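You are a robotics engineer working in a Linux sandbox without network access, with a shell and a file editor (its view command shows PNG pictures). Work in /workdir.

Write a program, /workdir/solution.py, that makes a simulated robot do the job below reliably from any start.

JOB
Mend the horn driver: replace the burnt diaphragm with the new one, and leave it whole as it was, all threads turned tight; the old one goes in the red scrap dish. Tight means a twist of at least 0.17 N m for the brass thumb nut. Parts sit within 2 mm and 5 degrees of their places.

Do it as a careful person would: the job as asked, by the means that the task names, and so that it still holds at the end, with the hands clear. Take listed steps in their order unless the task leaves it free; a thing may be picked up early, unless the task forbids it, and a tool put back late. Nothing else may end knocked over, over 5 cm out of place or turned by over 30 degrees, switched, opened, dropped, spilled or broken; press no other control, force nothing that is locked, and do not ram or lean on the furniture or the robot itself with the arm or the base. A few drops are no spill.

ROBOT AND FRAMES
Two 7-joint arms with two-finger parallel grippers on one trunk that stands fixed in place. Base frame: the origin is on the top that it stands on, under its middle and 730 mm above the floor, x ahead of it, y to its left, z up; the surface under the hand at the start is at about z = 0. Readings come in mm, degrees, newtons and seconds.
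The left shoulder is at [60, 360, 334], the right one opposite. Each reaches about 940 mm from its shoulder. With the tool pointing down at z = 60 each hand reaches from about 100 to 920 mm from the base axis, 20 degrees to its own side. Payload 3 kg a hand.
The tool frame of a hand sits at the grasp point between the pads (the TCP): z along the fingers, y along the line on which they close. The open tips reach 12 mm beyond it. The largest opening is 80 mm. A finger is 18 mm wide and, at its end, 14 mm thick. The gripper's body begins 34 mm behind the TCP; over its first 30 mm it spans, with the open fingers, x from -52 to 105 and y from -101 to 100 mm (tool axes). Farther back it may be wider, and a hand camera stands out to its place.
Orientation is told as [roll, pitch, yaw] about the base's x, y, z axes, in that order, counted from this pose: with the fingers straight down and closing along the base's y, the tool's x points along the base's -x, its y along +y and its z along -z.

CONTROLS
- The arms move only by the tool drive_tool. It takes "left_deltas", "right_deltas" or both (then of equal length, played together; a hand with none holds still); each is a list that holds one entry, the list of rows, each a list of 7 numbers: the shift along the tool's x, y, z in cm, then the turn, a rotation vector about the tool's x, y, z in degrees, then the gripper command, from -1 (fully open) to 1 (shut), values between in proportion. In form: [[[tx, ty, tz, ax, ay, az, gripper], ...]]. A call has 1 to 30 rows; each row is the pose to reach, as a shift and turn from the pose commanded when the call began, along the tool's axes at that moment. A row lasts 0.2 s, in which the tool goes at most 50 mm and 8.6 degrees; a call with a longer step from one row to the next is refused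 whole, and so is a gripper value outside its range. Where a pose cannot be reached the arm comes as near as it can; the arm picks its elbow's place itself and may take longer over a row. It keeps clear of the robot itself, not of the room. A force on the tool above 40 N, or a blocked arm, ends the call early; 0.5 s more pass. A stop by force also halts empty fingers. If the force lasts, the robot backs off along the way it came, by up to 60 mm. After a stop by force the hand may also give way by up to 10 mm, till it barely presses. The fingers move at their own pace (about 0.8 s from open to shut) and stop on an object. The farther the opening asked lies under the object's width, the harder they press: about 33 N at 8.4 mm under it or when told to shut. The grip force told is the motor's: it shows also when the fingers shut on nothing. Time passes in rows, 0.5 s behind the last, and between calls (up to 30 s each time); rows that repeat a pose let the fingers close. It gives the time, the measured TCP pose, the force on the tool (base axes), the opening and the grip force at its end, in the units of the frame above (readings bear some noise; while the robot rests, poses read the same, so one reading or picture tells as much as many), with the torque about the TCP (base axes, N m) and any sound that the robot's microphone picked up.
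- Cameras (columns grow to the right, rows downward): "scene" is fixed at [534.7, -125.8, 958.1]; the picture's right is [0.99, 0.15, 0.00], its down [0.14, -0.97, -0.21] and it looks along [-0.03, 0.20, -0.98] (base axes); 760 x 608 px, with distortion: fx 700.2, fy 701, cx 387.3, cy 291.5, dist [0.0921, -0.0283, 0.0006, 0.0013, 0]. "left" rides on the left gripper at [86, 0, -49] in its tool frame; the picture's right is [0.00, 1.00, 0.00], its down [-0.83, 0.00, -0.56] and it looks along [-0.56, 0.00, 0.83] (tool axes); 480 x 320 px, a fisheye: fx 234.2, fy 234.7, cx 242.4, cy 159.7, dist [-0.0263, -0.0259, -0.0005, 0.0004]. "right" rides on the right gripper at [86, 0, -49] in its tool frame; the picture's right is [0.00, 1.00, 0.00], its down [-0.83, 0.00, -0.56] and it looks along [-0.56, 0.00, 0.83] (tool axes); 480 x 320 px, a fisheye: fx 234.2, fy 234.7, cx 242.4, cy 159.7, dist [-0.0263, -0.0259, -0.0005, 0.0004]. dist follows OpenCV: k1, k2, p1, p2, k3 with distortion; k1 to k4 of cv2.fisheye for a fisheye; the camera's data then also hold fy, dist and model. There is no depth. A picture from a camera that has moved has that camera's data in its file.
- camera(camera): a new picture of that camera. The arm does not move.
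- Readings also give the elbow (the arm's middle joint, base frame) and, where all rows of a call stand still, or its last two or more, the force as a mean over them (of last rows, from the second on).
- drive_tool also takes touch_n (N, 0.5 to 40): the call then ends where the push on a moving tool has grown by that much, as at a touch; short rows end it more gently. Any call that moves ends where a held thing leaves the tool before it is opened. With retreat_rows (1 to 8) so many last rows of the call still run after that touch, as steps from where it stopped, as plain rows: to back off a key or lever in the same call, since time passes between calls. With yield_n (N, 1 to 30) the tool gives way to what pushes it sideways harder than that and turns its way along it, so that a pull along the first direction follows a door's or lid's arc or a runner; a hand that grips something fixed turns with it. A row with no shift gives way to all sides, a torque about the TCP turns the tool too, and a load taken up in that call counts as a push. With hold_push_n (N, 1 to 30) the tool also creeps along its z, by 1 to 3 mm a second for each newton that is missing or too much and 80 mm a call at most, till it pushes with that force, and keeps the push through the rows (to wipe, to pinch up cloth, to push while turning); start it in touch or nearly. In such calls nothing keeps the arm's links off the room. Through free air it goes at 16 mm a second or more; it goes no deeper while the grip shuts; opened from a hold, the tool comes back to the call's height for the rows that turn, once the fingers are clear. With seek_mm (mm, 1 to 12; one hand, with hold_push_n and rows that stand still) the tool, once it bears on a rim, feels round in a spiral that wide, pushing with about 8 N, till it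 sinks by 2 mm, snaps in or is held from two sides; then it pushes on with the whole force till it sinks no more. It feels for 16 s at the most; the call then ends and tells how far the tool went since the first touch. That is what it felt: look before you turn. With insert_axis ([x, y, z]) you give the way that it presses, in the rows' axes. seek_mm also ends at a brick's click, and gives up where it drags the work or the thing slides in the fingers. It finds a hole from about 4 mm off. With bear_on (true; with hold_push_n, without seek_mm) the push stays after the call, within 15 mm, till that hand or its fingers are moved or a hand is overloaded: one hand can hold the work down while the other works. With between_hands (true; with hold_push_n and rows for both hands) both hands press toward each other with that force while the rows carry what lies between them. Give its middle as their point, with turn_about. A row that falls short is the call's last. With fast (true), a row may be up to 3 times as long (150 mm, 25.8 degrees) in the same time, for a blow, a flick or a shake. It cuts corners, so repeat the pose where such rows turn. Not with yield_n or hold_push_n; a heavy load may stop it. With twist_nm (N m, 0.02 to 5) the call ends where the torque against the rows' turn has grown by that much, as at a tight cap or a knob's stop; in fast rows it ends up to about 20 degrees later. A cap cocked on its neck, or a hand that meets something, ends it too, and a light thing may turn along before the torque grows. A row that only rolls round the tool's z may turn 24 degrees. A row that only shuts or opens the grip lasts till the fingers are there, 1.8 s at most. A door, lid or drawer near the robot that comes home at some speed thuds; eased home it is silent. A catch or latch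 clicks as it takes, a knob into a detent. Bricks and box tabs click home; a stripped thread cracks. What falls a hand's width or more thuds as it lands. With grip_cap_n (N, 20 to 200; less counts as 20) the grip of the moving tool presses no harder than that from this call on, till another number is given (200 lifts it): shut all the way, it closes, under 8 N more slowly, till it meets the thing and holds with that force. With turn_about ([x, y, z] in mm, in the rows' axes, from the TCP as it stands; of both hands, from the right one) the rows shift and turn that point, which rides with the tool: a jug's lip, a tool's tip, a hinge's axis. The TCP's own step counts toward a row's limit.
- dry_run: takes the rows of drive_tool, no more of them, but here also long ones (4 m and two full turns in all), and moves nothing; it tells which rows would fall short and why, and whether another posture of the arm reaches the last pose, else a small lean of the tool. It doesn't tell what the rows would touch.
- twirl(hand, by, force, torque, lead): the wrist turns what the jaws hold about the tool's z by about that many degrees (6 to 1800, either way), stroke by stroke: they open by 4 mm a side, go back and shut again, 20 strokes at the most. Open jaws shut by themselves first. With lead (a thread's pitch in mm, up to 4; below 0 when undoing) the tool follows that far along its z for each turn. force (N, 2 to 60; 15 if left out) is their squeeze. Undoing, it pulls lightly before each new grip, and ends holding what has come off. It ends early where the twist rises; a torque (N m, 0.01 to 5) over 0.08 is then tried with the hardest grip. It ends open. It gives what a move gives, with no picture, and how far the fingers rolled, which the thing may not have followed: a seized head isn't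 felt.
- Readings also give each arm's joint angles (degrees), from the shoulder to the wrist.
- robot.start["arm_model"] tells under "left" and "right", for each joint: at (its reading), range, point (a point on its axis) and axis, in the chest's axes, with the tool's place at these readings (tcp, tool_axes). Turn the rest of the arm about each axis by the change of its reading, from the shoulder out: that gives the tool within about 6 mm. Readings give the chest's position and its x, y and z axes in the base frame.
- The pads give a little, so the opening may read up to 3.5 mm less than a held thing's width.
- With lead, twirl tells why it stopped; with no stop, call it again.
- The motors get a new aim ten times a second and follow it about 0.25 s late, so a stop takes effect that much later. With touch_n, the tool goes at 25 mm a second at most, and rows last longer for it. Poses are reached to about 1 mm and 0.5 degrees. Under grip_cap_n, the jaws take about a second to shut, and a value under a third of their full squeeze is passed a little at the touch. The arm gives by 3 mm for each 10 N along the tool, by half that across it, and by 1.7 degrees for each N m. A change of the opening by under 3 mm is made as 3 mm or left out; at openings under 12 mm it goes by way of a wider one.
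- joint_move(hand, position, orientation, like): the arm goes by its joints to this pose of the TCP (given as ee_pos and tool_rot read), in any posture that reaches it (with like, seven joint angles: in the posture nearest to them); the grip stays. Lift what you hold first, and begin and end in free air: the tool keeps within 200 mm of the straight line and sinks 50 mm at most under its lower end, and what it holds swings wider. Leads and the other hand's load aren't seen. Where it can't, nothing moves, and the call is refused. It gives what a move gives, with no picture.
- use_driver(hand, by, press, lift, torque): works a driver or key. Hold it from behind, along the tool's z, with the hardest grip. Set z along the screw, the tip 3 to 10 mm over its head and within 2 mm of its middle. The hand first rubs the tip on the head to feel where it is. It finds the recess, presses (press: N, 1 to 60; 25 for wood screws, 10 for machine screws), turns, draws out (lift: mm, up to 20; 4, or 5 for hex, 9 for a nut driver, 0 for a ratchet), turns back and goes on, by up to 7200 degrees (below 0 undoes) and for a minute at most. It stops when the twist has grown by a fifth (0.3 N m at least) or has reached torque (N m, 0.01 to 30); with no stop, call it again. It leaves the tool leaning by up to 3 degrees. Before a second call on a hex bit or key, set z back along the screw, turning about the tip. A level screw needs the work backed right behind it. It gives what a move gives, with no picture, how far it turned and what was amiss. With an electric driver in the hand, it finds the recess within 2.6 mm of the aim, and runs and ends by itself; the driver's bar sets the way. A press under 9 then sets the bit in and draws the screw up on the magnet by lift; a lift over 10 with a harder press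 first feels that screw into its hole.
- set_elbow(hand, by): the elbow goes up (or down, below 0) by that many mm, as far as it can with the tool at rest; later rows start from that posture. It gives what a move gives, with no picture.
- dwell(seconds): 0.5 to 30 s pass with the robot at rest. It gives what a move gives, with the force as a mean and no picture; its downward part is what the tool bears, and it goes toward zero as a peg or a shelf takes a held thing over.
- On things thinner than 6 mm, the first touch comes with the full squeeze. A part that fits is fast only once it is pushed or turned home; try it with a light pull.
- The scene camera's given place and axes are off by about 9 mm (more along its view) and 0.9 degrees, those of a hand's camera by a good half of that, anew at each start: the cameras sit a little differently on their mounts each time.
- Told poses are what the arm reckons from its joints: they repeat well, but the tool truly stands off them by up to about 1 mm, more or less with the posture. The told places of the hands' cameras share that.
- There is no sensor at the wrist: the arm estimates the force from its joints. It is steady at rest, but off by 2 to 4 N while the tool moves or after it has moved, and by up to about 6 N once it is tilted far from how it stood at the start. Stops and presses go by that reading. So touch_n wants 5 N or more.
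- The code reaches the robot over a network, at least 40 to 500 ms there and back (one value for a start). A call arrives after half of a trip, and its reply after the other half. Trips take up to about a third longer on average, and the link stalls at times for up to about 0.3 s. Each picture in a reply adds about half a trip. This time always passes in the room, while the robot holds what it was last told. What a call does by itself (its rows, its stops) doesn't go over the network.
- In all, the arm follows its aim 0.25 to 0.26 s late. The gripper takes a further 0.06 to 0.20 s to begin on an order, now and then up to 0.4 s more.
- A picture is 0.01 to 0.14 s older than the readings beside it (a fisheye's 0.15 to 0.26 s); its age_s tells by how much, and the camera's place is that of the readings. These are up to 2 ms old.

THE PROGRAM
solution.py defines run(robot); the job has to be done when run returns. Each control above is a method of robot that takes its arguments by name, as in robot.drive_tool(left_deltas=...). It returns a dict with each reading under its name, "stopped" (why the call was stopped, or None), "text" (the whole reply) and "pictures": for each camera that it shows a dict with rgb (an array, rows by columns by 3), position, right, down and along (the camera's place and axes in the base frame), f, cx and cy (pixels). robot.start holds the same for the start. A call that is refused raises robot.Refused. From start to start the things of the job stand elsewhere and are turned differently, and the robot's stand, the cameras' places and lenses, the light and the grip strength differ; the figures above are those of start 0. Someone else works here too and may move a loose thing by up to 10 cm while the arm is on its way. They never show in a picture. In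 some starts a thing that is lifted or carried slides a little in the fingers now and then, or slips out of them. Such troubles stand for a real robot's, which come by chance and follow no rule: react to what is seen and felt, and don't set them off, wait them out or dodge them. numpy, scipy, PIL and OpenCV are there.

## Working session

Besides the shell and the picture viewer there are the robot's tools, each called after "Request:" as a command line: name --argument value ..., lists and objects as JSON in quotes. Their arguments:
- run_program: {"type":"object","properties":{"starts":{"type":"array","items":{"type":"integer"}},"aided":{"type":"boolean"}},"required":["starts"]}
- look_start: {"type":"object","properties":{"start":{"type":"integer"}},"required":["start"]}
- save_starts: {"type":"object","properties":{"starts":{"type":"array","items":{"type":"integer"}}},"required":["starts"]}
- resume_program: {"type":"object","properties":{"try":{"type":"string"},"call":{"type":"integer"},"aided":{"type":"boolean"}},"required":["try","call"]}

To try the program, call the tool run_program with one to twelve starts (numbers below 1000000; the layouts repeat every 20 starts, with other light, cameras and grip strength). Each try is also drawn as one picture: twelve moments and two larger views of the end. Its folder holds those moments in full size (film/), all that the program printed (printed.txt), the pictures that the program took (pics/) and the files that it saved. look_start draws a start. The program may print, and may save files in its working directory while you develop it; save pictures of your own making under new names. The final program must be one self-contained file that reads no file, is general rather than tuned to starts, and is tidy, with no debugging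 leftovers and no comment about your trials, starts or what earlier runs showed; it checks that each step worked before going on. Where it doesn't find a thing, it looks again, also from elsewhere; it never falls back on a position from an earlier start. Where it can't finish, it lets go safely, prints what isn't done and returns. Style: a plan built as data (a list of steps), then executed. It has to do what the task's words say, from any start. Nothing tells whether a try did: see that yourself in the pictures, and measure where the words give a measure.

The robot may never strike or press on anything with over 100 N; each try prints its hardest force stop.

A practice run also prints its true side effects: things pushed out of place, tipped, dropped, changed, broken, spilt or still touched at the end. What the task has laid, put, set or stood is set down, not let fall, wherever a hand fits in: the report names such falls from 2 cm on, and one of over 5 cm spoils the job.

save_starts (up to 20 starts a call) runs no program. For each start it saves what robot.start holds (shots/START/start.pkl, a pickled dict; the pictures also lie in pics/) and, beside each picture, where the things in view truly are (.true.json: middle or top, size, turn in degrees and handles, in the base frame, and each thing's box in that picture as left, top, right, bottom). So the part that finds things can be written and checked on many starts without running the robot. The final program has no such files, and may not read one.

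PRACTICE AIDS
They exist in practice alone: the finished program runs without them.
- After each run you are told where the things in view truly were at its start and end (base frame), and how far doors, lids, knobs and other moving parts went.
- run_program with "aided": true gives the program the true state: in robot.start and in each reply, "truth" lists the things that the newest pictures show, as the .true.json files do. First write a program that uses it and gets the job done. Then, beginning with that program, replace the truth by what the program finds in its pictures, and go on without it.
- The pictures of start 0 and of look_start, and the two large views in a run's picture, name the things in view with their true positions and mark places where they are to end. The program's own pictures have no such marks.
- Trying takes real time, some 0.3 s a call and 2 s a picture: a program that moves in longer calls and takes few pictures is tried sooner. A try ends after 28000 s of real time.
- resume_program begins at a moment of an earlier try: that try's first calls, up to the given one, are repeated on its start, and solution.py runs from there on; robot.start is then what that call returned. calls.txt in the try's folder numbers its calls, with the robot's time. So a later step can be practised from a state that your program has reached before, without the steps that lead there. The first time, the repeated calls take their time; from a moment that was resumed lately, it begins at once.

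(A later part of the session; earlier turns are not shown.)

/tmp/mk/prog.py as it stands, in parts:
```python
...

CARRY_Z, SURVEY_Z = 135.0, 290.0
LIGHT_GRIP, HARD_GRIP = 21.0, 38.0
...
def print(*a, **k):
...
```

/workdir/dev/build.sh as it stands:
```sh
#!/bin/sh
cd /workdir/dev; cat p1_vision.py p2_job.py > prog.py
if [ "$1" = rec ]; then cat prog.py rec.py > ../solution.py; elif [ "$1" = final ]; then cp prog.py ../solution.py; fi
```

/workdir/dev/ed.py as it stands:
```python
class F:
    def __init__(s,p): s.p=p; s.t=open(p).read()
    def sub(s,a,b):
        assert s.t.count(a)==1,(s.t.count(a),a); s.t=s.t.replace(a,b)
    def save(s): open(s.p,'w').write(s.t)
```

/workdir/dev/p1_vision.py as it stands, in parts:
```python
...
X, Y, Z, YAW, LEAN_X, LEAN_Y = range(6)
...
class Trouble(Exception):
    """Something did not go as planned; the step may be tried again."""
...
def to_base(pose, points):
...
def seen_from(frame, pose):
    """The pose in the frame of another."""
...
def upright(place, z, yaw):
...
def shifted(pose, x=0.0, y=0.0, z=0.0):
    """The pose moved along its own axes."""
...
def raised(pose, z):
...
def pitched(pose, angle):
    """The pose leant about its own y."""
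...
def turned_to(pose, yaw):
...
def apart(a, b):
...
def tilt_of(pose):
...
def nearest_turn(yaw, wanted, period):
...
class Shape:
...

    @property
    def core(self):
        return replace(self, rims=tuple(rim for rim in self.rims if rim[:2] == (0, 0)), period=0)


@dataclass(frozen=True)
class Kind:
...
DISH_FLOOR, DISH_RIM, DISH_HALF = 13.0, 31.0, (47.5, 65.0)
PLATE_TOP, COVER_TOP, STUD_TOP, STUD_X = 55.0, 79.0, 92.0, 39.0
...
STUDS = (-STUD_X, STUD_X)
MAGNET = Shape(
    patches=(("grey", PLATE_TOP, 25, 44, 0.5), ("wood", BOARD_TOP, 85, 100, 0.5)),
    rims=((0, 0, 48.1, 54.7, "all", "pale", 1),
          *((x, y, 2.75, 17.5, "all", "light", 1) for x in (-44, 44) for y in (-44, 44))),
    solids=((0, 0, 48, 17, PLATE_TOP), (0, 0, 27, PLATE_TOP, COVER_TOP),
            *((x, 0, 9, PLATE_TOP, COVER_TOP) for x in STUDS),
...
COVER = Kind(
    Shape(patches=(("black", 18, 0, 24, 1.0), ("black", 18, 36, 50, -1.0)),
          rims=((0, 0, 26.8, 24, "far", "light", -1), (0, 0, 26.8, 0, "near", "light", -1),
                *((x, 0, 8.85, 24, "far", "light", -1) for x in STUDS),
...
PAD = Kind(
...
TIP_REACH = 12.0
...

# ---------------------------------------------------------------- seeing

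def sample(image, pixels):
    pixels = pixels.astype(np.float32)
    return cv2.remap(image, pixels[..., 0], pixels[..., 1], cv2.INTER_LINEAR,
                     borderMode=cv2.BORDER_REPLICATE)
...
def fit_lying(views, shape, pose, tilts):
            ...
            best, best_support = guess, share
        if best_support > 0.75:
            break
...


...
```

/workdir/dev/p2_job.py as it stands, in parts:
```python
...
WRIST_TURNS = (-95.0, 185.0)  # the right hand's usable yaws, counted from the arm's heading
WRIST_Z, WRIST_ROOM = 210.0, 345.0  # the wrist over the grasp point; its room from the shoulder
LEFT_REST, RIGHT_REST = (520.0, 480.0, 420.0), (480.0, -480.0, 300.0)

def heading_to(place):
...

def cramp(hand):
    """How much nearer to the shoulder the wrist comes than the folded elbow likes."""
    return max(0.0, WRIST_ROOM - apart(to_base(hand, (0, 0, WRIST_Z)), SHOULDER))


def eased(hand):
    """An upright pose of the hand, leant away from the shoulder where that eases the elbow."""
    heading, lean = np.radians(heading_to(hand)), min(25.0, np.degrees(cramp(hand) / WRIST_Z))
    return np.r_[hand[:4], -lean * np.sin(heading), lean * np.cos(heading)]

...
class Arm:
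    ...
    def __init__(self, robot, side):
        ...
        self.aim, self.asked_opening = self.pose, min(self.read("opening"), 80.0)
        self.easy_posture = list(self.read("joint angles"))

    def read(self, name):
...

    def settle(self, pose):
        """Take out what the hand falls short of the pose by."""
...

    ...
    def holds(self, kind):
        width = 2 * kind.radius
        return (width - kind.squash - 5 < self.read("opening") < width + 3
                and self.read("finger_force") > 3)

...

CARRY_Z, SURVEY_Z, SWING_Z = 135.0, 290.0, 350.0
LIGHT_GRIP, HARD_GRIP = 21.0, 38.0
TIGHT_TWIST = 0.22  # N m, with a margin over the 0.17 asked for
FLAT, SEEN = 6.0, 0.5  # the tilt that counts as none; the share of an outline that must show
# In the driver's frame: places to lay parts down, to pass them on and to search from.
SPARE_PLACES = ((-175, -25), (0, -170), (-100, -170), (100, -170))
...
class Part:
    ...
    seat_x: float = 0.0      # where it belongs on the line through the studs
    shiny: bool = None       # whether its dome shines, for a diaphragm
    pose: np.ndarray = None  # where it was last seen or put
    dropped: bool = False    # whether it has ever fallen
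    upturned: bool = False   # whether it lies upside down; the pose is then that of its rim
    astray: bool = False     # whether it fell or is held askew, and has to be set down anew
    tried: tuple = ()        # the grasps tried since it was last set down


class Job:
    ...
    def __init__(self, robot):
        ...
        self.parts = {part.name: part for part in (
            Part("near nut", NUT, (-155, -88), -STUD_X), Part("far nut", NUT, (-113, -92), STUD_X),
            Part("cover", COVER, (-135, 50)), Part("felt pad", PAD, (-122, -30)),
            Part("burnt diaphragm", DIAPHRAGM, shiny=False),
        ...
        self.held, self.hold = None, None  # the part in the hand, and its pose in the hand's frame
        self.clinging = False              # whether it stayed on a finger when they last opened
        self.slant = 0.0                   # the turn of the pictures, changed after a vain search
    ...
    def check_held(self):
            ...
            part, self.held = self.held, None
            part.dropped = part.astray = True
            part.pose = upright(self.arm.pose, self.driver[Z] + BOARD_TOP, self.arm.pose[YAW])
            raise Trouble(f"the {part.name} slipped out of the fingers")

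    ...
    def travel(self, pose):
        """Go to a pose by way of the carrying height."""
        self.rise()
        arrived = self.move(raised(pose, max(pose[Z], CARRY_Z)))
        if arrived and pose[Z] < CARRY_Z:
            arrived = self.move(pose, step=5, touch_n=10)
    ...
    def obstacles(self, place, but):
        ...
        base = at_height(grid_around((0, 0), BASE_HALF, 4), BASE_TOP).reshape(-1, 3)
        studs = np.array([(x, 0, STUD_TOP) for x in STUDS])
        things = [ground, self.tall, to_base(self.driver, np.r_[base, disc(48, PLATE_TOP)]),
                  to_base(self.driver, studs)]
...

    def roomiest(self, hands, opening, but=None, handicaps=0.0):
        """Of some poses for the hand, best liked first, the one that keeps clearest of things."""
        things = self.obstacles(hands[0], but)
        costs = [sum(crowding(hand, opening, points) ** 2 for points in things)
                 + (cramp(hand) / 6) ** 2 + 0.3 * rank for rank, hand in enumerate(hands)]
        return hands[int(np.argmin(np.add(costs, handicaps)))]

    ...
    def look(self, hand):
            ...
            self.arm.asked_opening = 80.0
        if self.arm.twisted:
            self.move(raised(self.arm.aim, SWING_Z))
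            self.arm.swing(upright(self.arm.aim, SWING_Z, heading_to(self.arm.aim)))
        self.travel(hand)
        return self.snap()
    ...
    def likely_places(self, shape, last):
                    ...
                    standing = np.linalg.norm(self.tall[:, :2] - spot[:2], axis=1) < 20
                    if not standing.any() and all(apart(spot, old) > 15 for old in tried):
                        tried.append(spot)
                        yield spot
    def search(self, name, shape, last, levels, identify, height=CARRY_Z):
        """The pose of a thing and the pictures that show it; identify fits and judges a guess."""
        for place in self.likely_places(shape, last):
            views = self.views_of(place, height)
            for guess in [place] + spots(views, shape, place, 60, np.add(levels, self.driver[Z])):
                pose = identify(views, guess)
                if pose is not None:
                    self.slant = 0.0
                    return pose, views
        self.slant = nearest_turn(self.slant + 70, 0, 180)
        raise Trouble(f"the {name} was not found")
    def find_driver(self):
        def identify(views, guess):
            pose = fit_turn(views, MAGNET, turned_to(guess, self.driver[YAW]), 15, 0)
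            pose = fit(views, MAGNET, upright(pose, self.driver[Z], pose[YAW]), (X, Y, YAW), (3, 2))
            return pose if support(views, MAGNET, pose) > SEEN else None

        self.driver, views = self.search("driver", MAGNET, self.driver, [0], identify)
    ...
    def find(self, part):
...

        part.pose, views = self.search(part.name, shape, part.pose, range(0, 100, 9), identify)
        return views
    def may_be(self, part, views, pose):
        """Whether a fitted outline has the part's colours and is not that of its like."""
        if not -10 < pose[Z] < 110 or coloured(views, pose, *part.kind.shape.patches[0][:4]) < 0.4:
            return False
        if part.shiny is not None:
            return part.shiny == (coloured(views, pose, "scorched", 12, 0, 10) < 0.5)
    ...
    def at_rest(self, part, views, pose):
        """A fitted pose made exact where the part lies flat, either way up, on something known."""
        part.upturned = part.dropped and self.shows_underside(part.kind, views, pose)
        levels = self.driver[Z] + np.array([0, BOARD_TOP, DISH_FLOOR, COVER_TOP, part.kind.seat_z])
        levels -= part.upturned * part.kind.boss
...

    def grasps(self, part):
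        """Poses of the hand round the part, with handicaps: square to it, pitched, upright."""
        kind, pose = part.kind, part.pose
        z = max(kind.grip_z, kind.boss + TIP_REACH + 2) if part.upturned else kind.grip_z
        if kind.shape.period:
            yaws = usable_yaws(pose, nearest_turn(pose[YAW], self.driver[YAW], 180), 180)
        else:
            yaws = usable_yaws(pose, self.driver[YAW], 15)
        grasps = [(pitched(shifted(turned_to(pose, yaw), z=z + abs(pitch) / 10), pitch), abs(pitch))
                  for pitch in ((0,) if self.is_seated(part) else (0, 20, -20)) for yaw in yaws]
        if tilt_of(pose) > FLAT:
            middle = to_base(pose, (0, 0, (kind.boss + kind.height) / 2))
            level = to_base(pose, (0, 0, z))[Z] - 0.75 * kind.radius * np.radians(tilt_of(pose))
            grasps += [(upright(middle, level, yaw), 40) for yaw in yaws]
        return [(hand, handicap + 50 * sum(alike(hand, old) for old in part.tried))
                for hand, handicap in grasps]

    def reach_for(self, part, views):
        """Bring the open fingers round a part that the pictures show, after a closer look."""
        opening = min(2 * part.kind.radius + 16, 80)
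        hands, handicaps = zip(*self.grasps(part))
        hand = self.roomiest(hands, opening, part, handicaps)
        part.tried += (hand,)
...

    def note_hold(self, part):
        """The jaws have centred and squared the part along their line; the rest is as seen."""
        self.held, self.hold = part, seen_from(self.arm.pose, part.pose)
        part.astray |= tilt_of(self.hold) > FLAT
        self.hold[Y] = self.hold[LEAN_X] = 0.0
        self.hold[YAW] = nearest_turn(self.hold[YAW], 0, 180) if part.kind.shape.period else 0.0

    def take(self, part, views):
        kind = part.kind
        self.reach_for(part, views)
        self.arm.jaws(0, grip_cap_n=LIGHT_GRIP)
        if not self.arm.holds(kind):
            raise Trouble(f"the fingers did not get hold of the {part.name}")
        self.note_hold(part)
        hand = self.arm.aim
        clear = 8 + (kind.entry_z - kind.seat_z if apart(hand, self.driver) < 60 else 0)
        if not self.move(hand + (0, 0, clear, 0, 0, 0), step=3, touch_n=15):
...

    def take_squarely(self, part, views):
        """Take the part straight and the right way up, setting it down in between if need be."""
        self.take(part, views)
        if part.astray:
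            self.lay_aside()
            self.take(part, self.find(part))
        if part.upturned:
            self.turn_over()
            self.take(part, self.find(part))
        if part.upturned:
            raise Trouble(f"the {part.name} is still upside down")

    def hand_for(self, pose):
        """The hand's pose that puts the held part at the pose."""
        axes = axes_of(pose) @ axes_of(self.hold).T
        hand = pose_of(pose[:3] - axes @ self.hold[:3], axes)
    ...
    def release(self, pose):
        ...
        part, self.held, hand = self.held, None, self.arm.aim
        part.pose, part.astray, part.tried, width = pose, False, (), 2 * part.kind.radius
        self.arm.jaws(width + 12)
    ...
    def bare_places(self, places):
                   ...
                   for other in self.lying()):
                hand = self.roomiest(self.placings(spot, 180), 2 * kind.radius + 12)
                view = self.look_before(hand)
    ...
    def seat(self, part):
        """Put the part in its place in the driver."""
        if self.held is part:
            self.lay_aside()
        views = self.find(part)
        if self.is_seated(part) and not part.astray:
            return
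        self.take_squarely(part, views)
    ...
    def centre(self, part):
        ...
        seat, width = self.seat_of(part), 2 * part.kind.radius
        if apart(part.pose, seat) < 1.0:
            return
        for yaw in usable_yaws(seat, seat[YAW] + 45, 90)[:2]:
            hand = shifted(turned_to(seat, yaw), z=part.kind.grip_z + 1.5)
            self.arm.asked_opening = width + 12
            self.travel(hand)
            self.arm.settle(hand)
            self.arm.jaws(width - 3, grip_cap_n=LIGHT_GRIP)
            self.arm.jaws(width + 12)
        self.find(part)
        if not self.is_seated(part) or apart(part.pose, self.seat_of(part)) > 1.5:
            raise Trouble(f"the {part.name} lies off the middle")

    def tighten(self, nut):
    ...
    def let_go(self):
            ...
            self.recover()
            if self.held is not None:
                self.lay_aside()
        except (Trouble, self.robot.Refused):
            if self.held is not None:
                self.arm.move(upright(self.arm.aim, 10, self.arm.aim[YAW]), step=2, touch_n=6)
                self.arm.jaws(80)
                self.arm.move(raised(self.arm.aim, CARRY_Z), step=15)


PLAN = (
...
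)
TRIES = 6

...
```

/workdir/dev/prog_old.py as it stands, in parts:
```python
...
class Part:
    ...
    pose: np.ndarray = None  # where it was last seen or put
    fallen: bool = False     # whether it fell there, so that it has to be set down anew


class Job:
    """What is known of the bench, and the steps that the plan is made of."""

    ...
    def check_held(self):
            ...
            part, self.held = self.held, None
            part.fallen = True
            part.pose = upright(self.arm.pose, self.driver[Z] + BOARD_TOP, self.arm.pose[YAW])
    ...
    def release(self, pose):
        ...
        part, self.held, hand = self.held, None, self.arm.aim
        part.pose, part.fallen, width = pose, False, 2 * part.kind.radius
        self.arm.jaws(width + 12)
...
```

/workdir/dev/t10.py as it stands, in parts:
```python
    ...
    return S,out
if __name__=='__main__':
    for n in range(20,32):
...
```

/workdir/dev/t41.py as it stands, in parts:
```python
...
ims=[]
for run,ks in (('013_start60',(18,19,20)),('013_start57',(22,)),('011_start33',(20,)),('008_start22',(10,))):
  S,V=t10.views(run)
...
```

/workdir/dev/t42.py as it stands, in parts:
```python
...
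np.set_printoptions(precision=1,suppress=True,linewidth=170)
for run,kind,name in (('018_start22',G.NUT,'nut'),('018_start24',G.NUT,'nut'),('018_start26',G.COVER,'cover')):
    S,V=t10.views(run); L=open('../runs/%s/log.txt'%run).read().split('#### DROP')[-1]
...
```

```bash
cd /workdir/dev; python - <<'E'
from ed import F
v=F('p1_vision.py')
v.sub('''    @property
    def solids(self):''','''    @property
    def middle(self):
        return (self.boss + self.height) / 2

    @property
    def solids(self):''')
v.save()
j=F('p2_job.py')
j.sub('''WRIST_Z, WRIST_ROOM = 210.0, 345.0  # the wrist over the grasp point; its room from the shoulder
''','''WRIST_Z = 210.0               # the wrist over the grasp point
WRIST_REACH = (345.0, 780.0)  # how near to the shoulder and how far from it the wrist may be
''')
j.sub('''def cramp(hand):
    """How much nearer to the shoulder the wrist comes than the folded elbow likes."""
    return max(0.0, WRIST_ROOM - apart(to_base(hand, (0, 0, WRIST_Z)), SHOULDER))


def eased(hand):
    """An upright pose of the hand, leant away from the shoulder where that eases the elbow."""
    heading, lean = np.radians(heading_to(hand)), min(25.0, np.degrees(cramp(hand) / WRIST_Z))
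''','''def reach_of(hand):
    return apart(to_base(hand, (0, 0, WRIST_Z)), SHOULDER)


def cramp(hand):
    """How much farther out (or, below 0, in) the wrist would have to be to suit the elbow."""
    return np.clip(reach_of(hand), *WRIST_REACH) - reach_of(hand)


def backbend(hand):
    """About how far a leaning hand tips back past the line of the forearm, with the elbow up."""
    forearm = 0.11 * (reach_of(hand) - WRIST_REACH[0]) + 0.15 * (hand[Z] - 50)
    lean = np.degrees((apart(hand, SHOULDER) - reach_of(hand)) / WRIST_Z)
    return max(0.0, lean - forearm) if tilt_of(hand) > 6 else 0.0


def eased(hand):
    """An upright pose of the hand, leant from or to the shoulder where that eases the elbow."""
    heading = np.radians(heading_to(hand))
    lean = np.clip(np.degrees(cramp(hand) / WRIST_Z), -25, 25)
''')
j.sub('''        self.easy_posture = list(self.read("joint angles"))
''','''        self.easy_posture, self.elbow_out = list(self.read("joint angles")), False
''')
j.sub('''    @property
    def twisted(self):
        """Whether the wrist has flipped over, so that its joints are near their ends."""
        return abs(self.read("joint angles")[4]) > 100

''','')
j.sub('''    def settle(self, pose):''','''    def suit_elbow(self, pose):
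        """Keep the elbow out to the side while the hand tips back, or the wrist would flip."""
        out = backbend(pose) > 0 or (self.elbow_out and tilt_of(self.aim) > 6)
        if out != self.elbow_out:
            self.reply = self.robot.set_elbow(hand=self.side, by=-150 if out else 300)
            self.elbow_out = out

    def settle(self, pose):''')
j.sub('''        return (width - kind.squash - 5 < self.read("opening") < width + 3
''','''        return (width - kind.squash - 5 < self.read("opening") < np.hypot(width, kind.height) + 1
''')
j.sub('CARRY_Z, SURVEY_Z, SWING_Z = 135.0, 290.0, 350.0','CARRY_Z, SURVEY_Z = 135.0, 290.0')
j.sub('''FLAT, SEEN = 6.0, 0.5  # the tilt that counts as none; the share of an outline that must show
''','''SEEN = 0.5          # the share of an outline that must show
FLAT, STEEP = 6.0, 45.0  # the tilt that counts as none; the most that the hand can follow
PITCHES = (0, 10, -10, 20, -20, 30, 40)  # the camera leaves little room to pitch the hand back
''')
j.sub('''    dropped: bool = False    # whether it has ever fallen
    upturned: bool = False   # whether it lies upside down; the pose is then that of its rim
    astray: bool = False     # whether it fell or is held askew, and has to be set down anew
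    tried: tuple = ()        # the grasps tried since it was last set down
''','''    fallen: bool = False     # whether it fell there, so that it has to be set down anew
    dropped: bool = False    # whether it has ever fallen, and so may lie any way up
    upturned: bool = False   # whether it lies upside down; the pose then goes by its rim
    tried: tuple = ()        # the grasps tried since it was last held
''')
j.sub('''    shiny: bool = None       # whether its dome shines, for a diaphragm
''','''    beneath: str = ""        # the part that it could jolt by falling on the driver
    shiny: bool = None       # whether its dome shines, for a diaphragm
''')
j.sub('''Part("cover", COVER, (-135, 50)), Part("felt pad", PAD, (-122, -30)),''','''Part("cover", COVER, (-135, 50), beneath="felt pad"),
            Part("felt pad", PAD, (-122, -30)),''')
j.sub('''        self.clinging = False              # whether''','''        self.askew = False                 # whether it was taken at an angle
        self.jolted = False                # whether something has fallen on the driver
        self.clinging = False              # whether''')
j.sub("whether it stayed on a finger when they last opened","whether a part stayed on a finger when they opened")
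j.sub('''            part.dropped = part.astray = True
''','''            part.fallen = part.dropped = True
''')
j.sub('''            raise Trouble(f"the {part.name} slipped out''','''            self.jolted |= apart(part.pose, self.driver) < 100
            raise Trouble(f"the {part.name} slipped out''')
j.sub('''        self.rise()
        arrived = self.move(raised(pose''','''        self.rise()
        self.arm.suit_elbow(pose)
        arrived = self.move(raised(pose''')
j.sub('''        studs = np.array([(x, 0, STUD_TOP) for x in STUDS])
''','''        studs = np.array([(x, 0, z) for x in STUDS for z in (COVER_TOP, STUD_TOP)])
''')
j.sub('''                 + (cramp(hand) / 6) ** 2 + 0.3 * rank for rank, hand in enumerate(hands)]
''','''                 + (cramp(hand) / 6) ** 2 + (backbend(hand) / 6) ** 2 for hand in hands]
''')
j.sub('''    def roomiest(self, hands, opening, but=None, handicaps=0.0):
        """Of some poses for the hand, best liked first, the one that keeps clearest of things."""
        things = self.obstacles(hands[0], but)
''','''    def roomiest(self, hands, opening, but=None, handicaps=None):
        """Of some poses for the hand, best liked first, the one that keeps clearest of things."""
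        things = self.obstacles(hands[0], but)
        handicaps = handicaps or 0.3 * np.arange(len(hands))
''')
j.sub('''        if self.arm.twisted:
            self.move(raised(self.arm.aim, SWING_Z))
            self.arm.swing(upright(self.arm.aim, SWING_Z, heading_to(self.arm.aim)))
''','')
j.sub('''                    if not standing.any() and all(apart(spot, old) > 15 for old in tried):
''','''                    new = all(apart(spot, old) > 15 for old in tried)
                    if new and not standing.any() and abs(cramp(spot)) < 70:
''')
j.sub('''        """The pose of a thing and the pictures that show it; identify fits and judges a guess."""''','''        """The pose of a thing and the pictures that show it; identify fits and judges guesses."""''')
j.sub('''            for guess in [place] + spots(views, shape, place, 60, np.add(levels, self.driver[Z])):
                pose = identify(views, guess)
                if pose is not None:
                    self.slant = 0.0
                    return pose, views
''','''            guesses = [place] + spots(views, shape, place, 60, np.add(levels, self.driver[Z]))
            pose = next(identify(views, guesses), None)
            if pose is not None:
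                self.slant = 0.0
                return pose, views
''')
j.sub('''        def identify(views, guess):
            pose = fit_turn(views, MAGNET, turned_to(guess, self.driver[YAW]), 15, 0)
            pose = fit(views, MAGNET, upright(pose, self.driver[Z], pose[YAW]), (X, Y, YAW), (3, 2))
            return pose if support(views, MAGNET, pose) > SEEN else None
''','''        def identify(views, guesses):
            for guess in guesses:
                pose = fit_turn(views, MAGNET, turned_to(guess, self.driver[YAW]), 15, 0)
                pose = fit(views, MAGNET, raised(pose, self.driver[Z]), (X, Y, YAW), (3, 2))
                if support(views, MAGNET, pose) > SEEN:
                    yield pose
''')
j.sub('''        def identify(views, guess):
            poses = [dish_pose(view, guess, self.driver[Z]) for view in views]
            return next((pose for pose in poses[::-1] if pose is not None), None)
''','''        def identify(views, guesses):
            poses = (dish_pose(view, guess, self.driver[Z])
                     for guess in guesses for view in views[::-1])
            return (pose for pose in poses if pose is not None)
''')
a=j.t.index("        def identify(views, guess):\n            if apart(guess, self.seat_of"); b=j.t.index("        part.pose, views = self.search(part.name")
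j.t=j.t[:a]+'''        def identify(views, guesses):
            if any(apart(guess, self.seat_of(part)) < 12 for guess in guesses):
                self.driver = fit(views, MAGNET, self.driver, (X, Y, YAW))
                pose = fit_middle(views, shape, self.seat_of(part), 4, 6)
                if (self.in_seat(part, pose) and support(views, shape.core, pose) > SEEN
                        and self.may_be(part, views, pose)):
                    yield self.at_rest(part, views, pose)
            tilts, least = ((25, 55, 85), SEEN) if part.dropped else ((25,), SEEN + 0.1)
            best = None
            for guess in guesses:
                pose, share = fit_lying(views, part.kind.lying_shape, guess, tilts)
                if share > least and self.may_be(part, views, pose):
                    best, least = pose, share
                if least > WELL_SEEN:
                    break
            if best is not None:
                yield self.at_rest(part, views, best)

'''+j.t[b:]
j.sub('''        if not -10 < pose[Z] < 110 or coloured(views, pose, *part.kind.shape.patches[0][:4]) < 0.4:
            return False
''','''        shares = [coloured([view], pose, *part.kind.shape.patches[0][:4]) for view in views]
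        if not -10 < pose[Z] < 110 or max(shares) < 0.4 or min(shares) < 0.2:
            return False
''')
j.sub('''        part.upturned = part.dropped and self.shows_underside(part.kind, views, pose)
''','''        steep = tilt_of(pose) > STEEP
        part.upturned = part.dropped and not steep and self.shows_underside(part.kind, views, pose)
        if steep:
            return pose
''')
a=j.t.index("    def grasps(self, part):"); b=j.t.index("    def reach_for(self")
j.t=j.t[:a]+'''    def grasps(self, part):
        """Poses of the hand round the part, each with a handicap; square to it is best."""
        kind, pose = part.kind, part.pose
        z = max(kind.grip_z, kind.boss + TIP_REACH + 2) if part.upturned else kind.grip_z
        if kind.shape.period:
            yaws = usable_yaws(pose, nearest_turn(pose[YAW], self.driver[YAW], 180), 180)
        else:
            yaws = usable_yaws(pose, self.driver[YAW], 15)
        pitches = (0,) if self.is_seated(part) else PITCHES if tilt_of(pose) < STEEP else ()
        for rank, yaw in enumerate(yaws):
            for pitch in pitches:
                hand = pitched(shifted(turned_to(pose, yaw), z=z + min(abs(pitch) / 10, 2)), pitch)
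                yield hand, 0.3 * rank + (20 + abs(pitch) / 4 if pitch else 0)
            for share in (0, 0.25, 0.5) if tilt_of(pose) > FLAT else ():
                hand = np.r_[to_base(pose, (0, 0, kind.middle)), yaw, share * pose[4:]]
                roll, pitch = np.radians(seen_from(hand, pose)[4:])
                lift = ((z - kind.middle) * np.cos(pitch) + 3 * abs(np.sin(pitch))
                        - 0.6 * kind.radius * abs(np.sin(roll)))
                yield shifted(hand, z=lift), 35 + (15 * roll) ** 2 + 5 * pitch

'''+j.t[b:]
j.sub('''        hands, handicaps = zip(*self.grasps(part))
''','''        hands, handicaps = zip(*((hand, handicap + 50 * sum(alike(hand, old) for old in part.tried))
                                 for hand, handicap in self.grasps(part)))
''')
a=j.t.index("    def note_hold(self"); b=j.t.index("    def take(self")
j.t=j.t[:a]+'''    def note_hold(self, part):
        """The jaws have centred and squared the part along their line; the rest is as seen.

        A part that is pitched more than the hand can make up for is noted as pitched just that
        much: set down on its edge in that way, it topples flat.
        """
        kind, seen = part.kind, seen_from(self.arm.pose, part.pose)
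        lean = np.clip(seen[LEAN_Y] if seen[LEAN_Y] < 80 else -90, -max(PITCHES), -min(PITCHES))
        rest = np.radians(seen[LEAN_Y] - lean)
        middle = to_base(seen, (0, 0, kind.middle)) * (1, 0, 1)
        yaw = nearest_turn(seen[YAW], 0, 180) if kind.shape.period else 0.0
        depth = kind.middle * abs(np.cos(rest)) + kind.radius * abs(np.sin(rest))
        self.held, self.hold = part, shifted(np.r_[middle, yaw, 0, lean], z=-depth)
        self.askew, part.tried = tilt_of(seen) > FLAT, ()

'''+j.t[b:]
a=j.t.index("    def take_squarely(self"); b=j.t.index("    def hand_for(self")
j.t=j.t[:a]+'''    def take_squarely(self, part, views):
        """Take the part straight and the right way up, setting it down in between if need be."""
        for _ in range(4):
            propped = tilt_of(part.pose) > FLAT or part.pose[Z] > self.driver[Z] + DISH_FLOOR + 2
            self.take(part, views)
            if self.askew or (part.fallen and propped):
                self.lay_aside()
            elif part.upturned:
                self.turn_over()
            else:
                return
            views = self.find(part)
        raise Trouble(f"the {part.name} cannot be taken the right way up")

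'''+j.t[b:]
j.sub("part.pose, part.astray, part.tried, width = pose, False, (), 2 * part.kind.radius","part.pose, part.fallen, width = pose, False, 2 * part.kind.radius")
j.sub("hand = self.roomiest(self.placings(spot, 180), 2 * kind.radius + 12)","hands = self.placings(spot, kind.shape.period or 30)\n                hand = self.roomiest(hands, 2 * kind.radius + 12)")
j.t=j.t.replace("part.astray","part.fallen")
j.sub('''        if self.held is part:
            self.lay_aside()
        views = self.find(part)
        if self.is_seated(part) and not part.fallen:
''','''        if self.held is not None:
            self.lay_aside()
        if self.jolted and part.beneath:
            if part.fallen:
                self.park(part)
            self.centre(self.parts[part.beneath])
        views = self.find(part)
        if self.is_seated(part) and not part.fallen:
''')
j.sub('''        if apart(part.pose, seat) < 1.0:
            return
        for yaw in usable_yaws(seat, seat[YAW] + 45, 90)[:2]:
            hand = shifted(turned_to(seat, yaw), z=part.kind.grip_z + 1.5)
            self.arm.asked_opening = width + 12
            self.travel(hand)
            self.arm.settle(hand)
            self.arm.jaws(width - 3, grip_cap_n=LIGHT_GRIP)
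            self.arm.jaws(width + 12)
        self.find(part)
        if not self.is_seated(part) or apart(part.pose, self.seat_of(part)) > 1.5:
            raise Trouble(f"the {part.name} lies off the middle")
''','''        if apart(part.pose, seat) > 1.0:
            for yaw in usable_yaws(seat, seat[YAW] + 45, 90)[:2]:
                hand = shifted(turned_to(seat, yaw), z=part.kind.grip_z + 1.5)
                self.arm.asked_opening = width + 12
                self.travel(hand)
                self.arm.settle(hand)
                self.arm.jaws(width - 3, grip_cap_n=LIGHT_GRIP)
                self.arm.jaws(width + 12)
            self.find(part)
        if not self.is_seated(part) or apart(part.pose, self.seat_of(part)) > 1.5:
            raise Trouble(f"the {part.name} lies off the middle")
        self.jolted = False
''')
j.sub("TRIES = 6","TRIES = 8")
j.sub('''SEEN = 0.5          # the share of an outline that must show
''','')
j.save()
v=F('p1_vision.py')
v.sub('''# ---------------------------------------------------------------- seeing
''','''# ---------------------------------------------------------------- seeing

SEEN, WELL_SEEN = 0.5, 0.75  # the share of an outline that must show; one that leaves no doubt

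''')
v.sub("if best_support > 0.75:","if best_support > WELL_SEEN:")
v.save()
E
./build.sh; awk 'length>100{print FILENAME": "FNR": "length}' prog.py; python -c "import prog"; cat > t43.py <<'E'
import t10,t38,pk,re,time,numpy as np,prog as G,sys
np.set_printoptions(precision=1,suppress=True,linewidth=170)
def find(run,k,name,dropped=True,show=6):
    S,V=t10.views(run) if run not in C else C[run]; C[run]=(S,V)
    j=t38.job_at(S,V,k+1); j.slant=0; part=j.parts[name]; part.dropped=dropped
    for n,p in j.parts.items(): p.seat_x={'near nut':-39,'far nut':39}.get(n,0); p.shiny={'new':True,'bur':False}.get(n[:3])
    vs=[V[k],V[k+1]]; place=G.shifted(G.upright(vs[1].hand,9,vs[1].hand[3]),x=-30)
    j.likely_places=lambda s,l:[place]; j.views_of=lambda p,h:vs
    t0=time.time()
    try: j.find(part)
    except G.Trouble as e: print(run,k,e); return
    print(run,k,name,part.pose,'tilt',round(G.tilt_of(part.pose)),'upturned',part.upturned,'t',round(time.time()-t0))
    op=min(2*part.kind.radius+16,80); R=[]
    things=j.obstacles(part.pose,part)
    for hand,h in j.grasps(part):
        c=np.array([G.crowding(hand,op,p) for p in things]); R.append(((c**2).sum()+(G.cramp(hand)/6)**2+(G.backbend(hand)/6)**2+h,h,hand,c))
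    for cost,h,hand,c in sorted(R,key=lambda r:r[0])[:show]:
        print('   %.0f h%.0f'%(cost,h),hand,'seen',G.seen_from(hand,part.pose)[4:],'bb %.0f cr %.0f'%(G.backbend(hand),G.cramp(hand)),c)
C={}
if __name__=='__main__':
    find('018_start31',53,'felt pad'); find('018_start30',44,'felt pad',show=3)
    find('018_start22',77,'near nut',show=3); find('018_start22',85,'near nut',show=1); find('018_start24',67,'near nut',show=3); find('018_start24',75,'near nut',show=1); find('018_start26',31,'cover');find('018_start26',24,'cover')
    find('013_start57',42,'felt pad',False)
E
python t43.py
```

```text
bash:  8592 Killed                     python t43.py
```

```bash
cd /workdir; ls; ls dev | head -100; wc -l dev/p1_vision.py dev/p2_job.py; cat dev/build.sh; free -m
```

```text
__pycache__
dev
pics
runs
shots
solution.py
start0
base.py
build.sh
cal1.py
cal2.py
cal3.py
chroma.py
col.py
draw.py
e1.py
e2.py
e3.py
e4.py
e5.py
e6.py
ed.py
lg.sh
mkexp.py
mock.py
mounts.pkl
mounts2.pkl
moved.py
p1_v011.bak
p1_v013.bak
p1_v016.bak
p1_v018.bak
p1_vision.py
p2_job.py
p2_v011.bak
p2_v013.bak
p2_v016.bak
p2_v018.bak
pairs.py
pairs_COVER.pkl
pairs_DIAPHRAGM.pkl
pairs_NUT.pkl
pairs_PAD.pkl
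pk.py
prog.py
prog_old.py
rec.py
sheet.py
short.sh
snaps.py
stress.py
t1.py
t10.py
t11.py
t2.py
t20.py
t21.py
t22.py
t23.py
t24.py
t25.py
t26.py
t27.py
t28.py
t29.py
t3.py
t30.py
t31.py
t32.py
t33.py
t34.py
t35.py
t36.py
t37.py
t38.py
t39.py
t4.py
t40.py
t41.py
t42.py
t43.py
t5.py
t6.py
t7.py
t8.py
t9.py
tl.sh
tones.pkl
vis0.py
x1.py
x2.py
x3.py
x4.py
  606 dev/p1_vision.py
  865 dev/p2_job.py
 1471 total
#!/bin/sh
cd /workdir/dev; cat p1_vision.py p2_job.py > prog.py
if [ "$1" = rec ]; then cat prog.py rec.py > ../solution.py; elif [ "$1" = final ]; then cp prog.py ../solution.py; fi
               total        used        free      shared  buff/cache   available
Mem:            3984         279        3802          13          52        3704
Swap:              0           0           0
```

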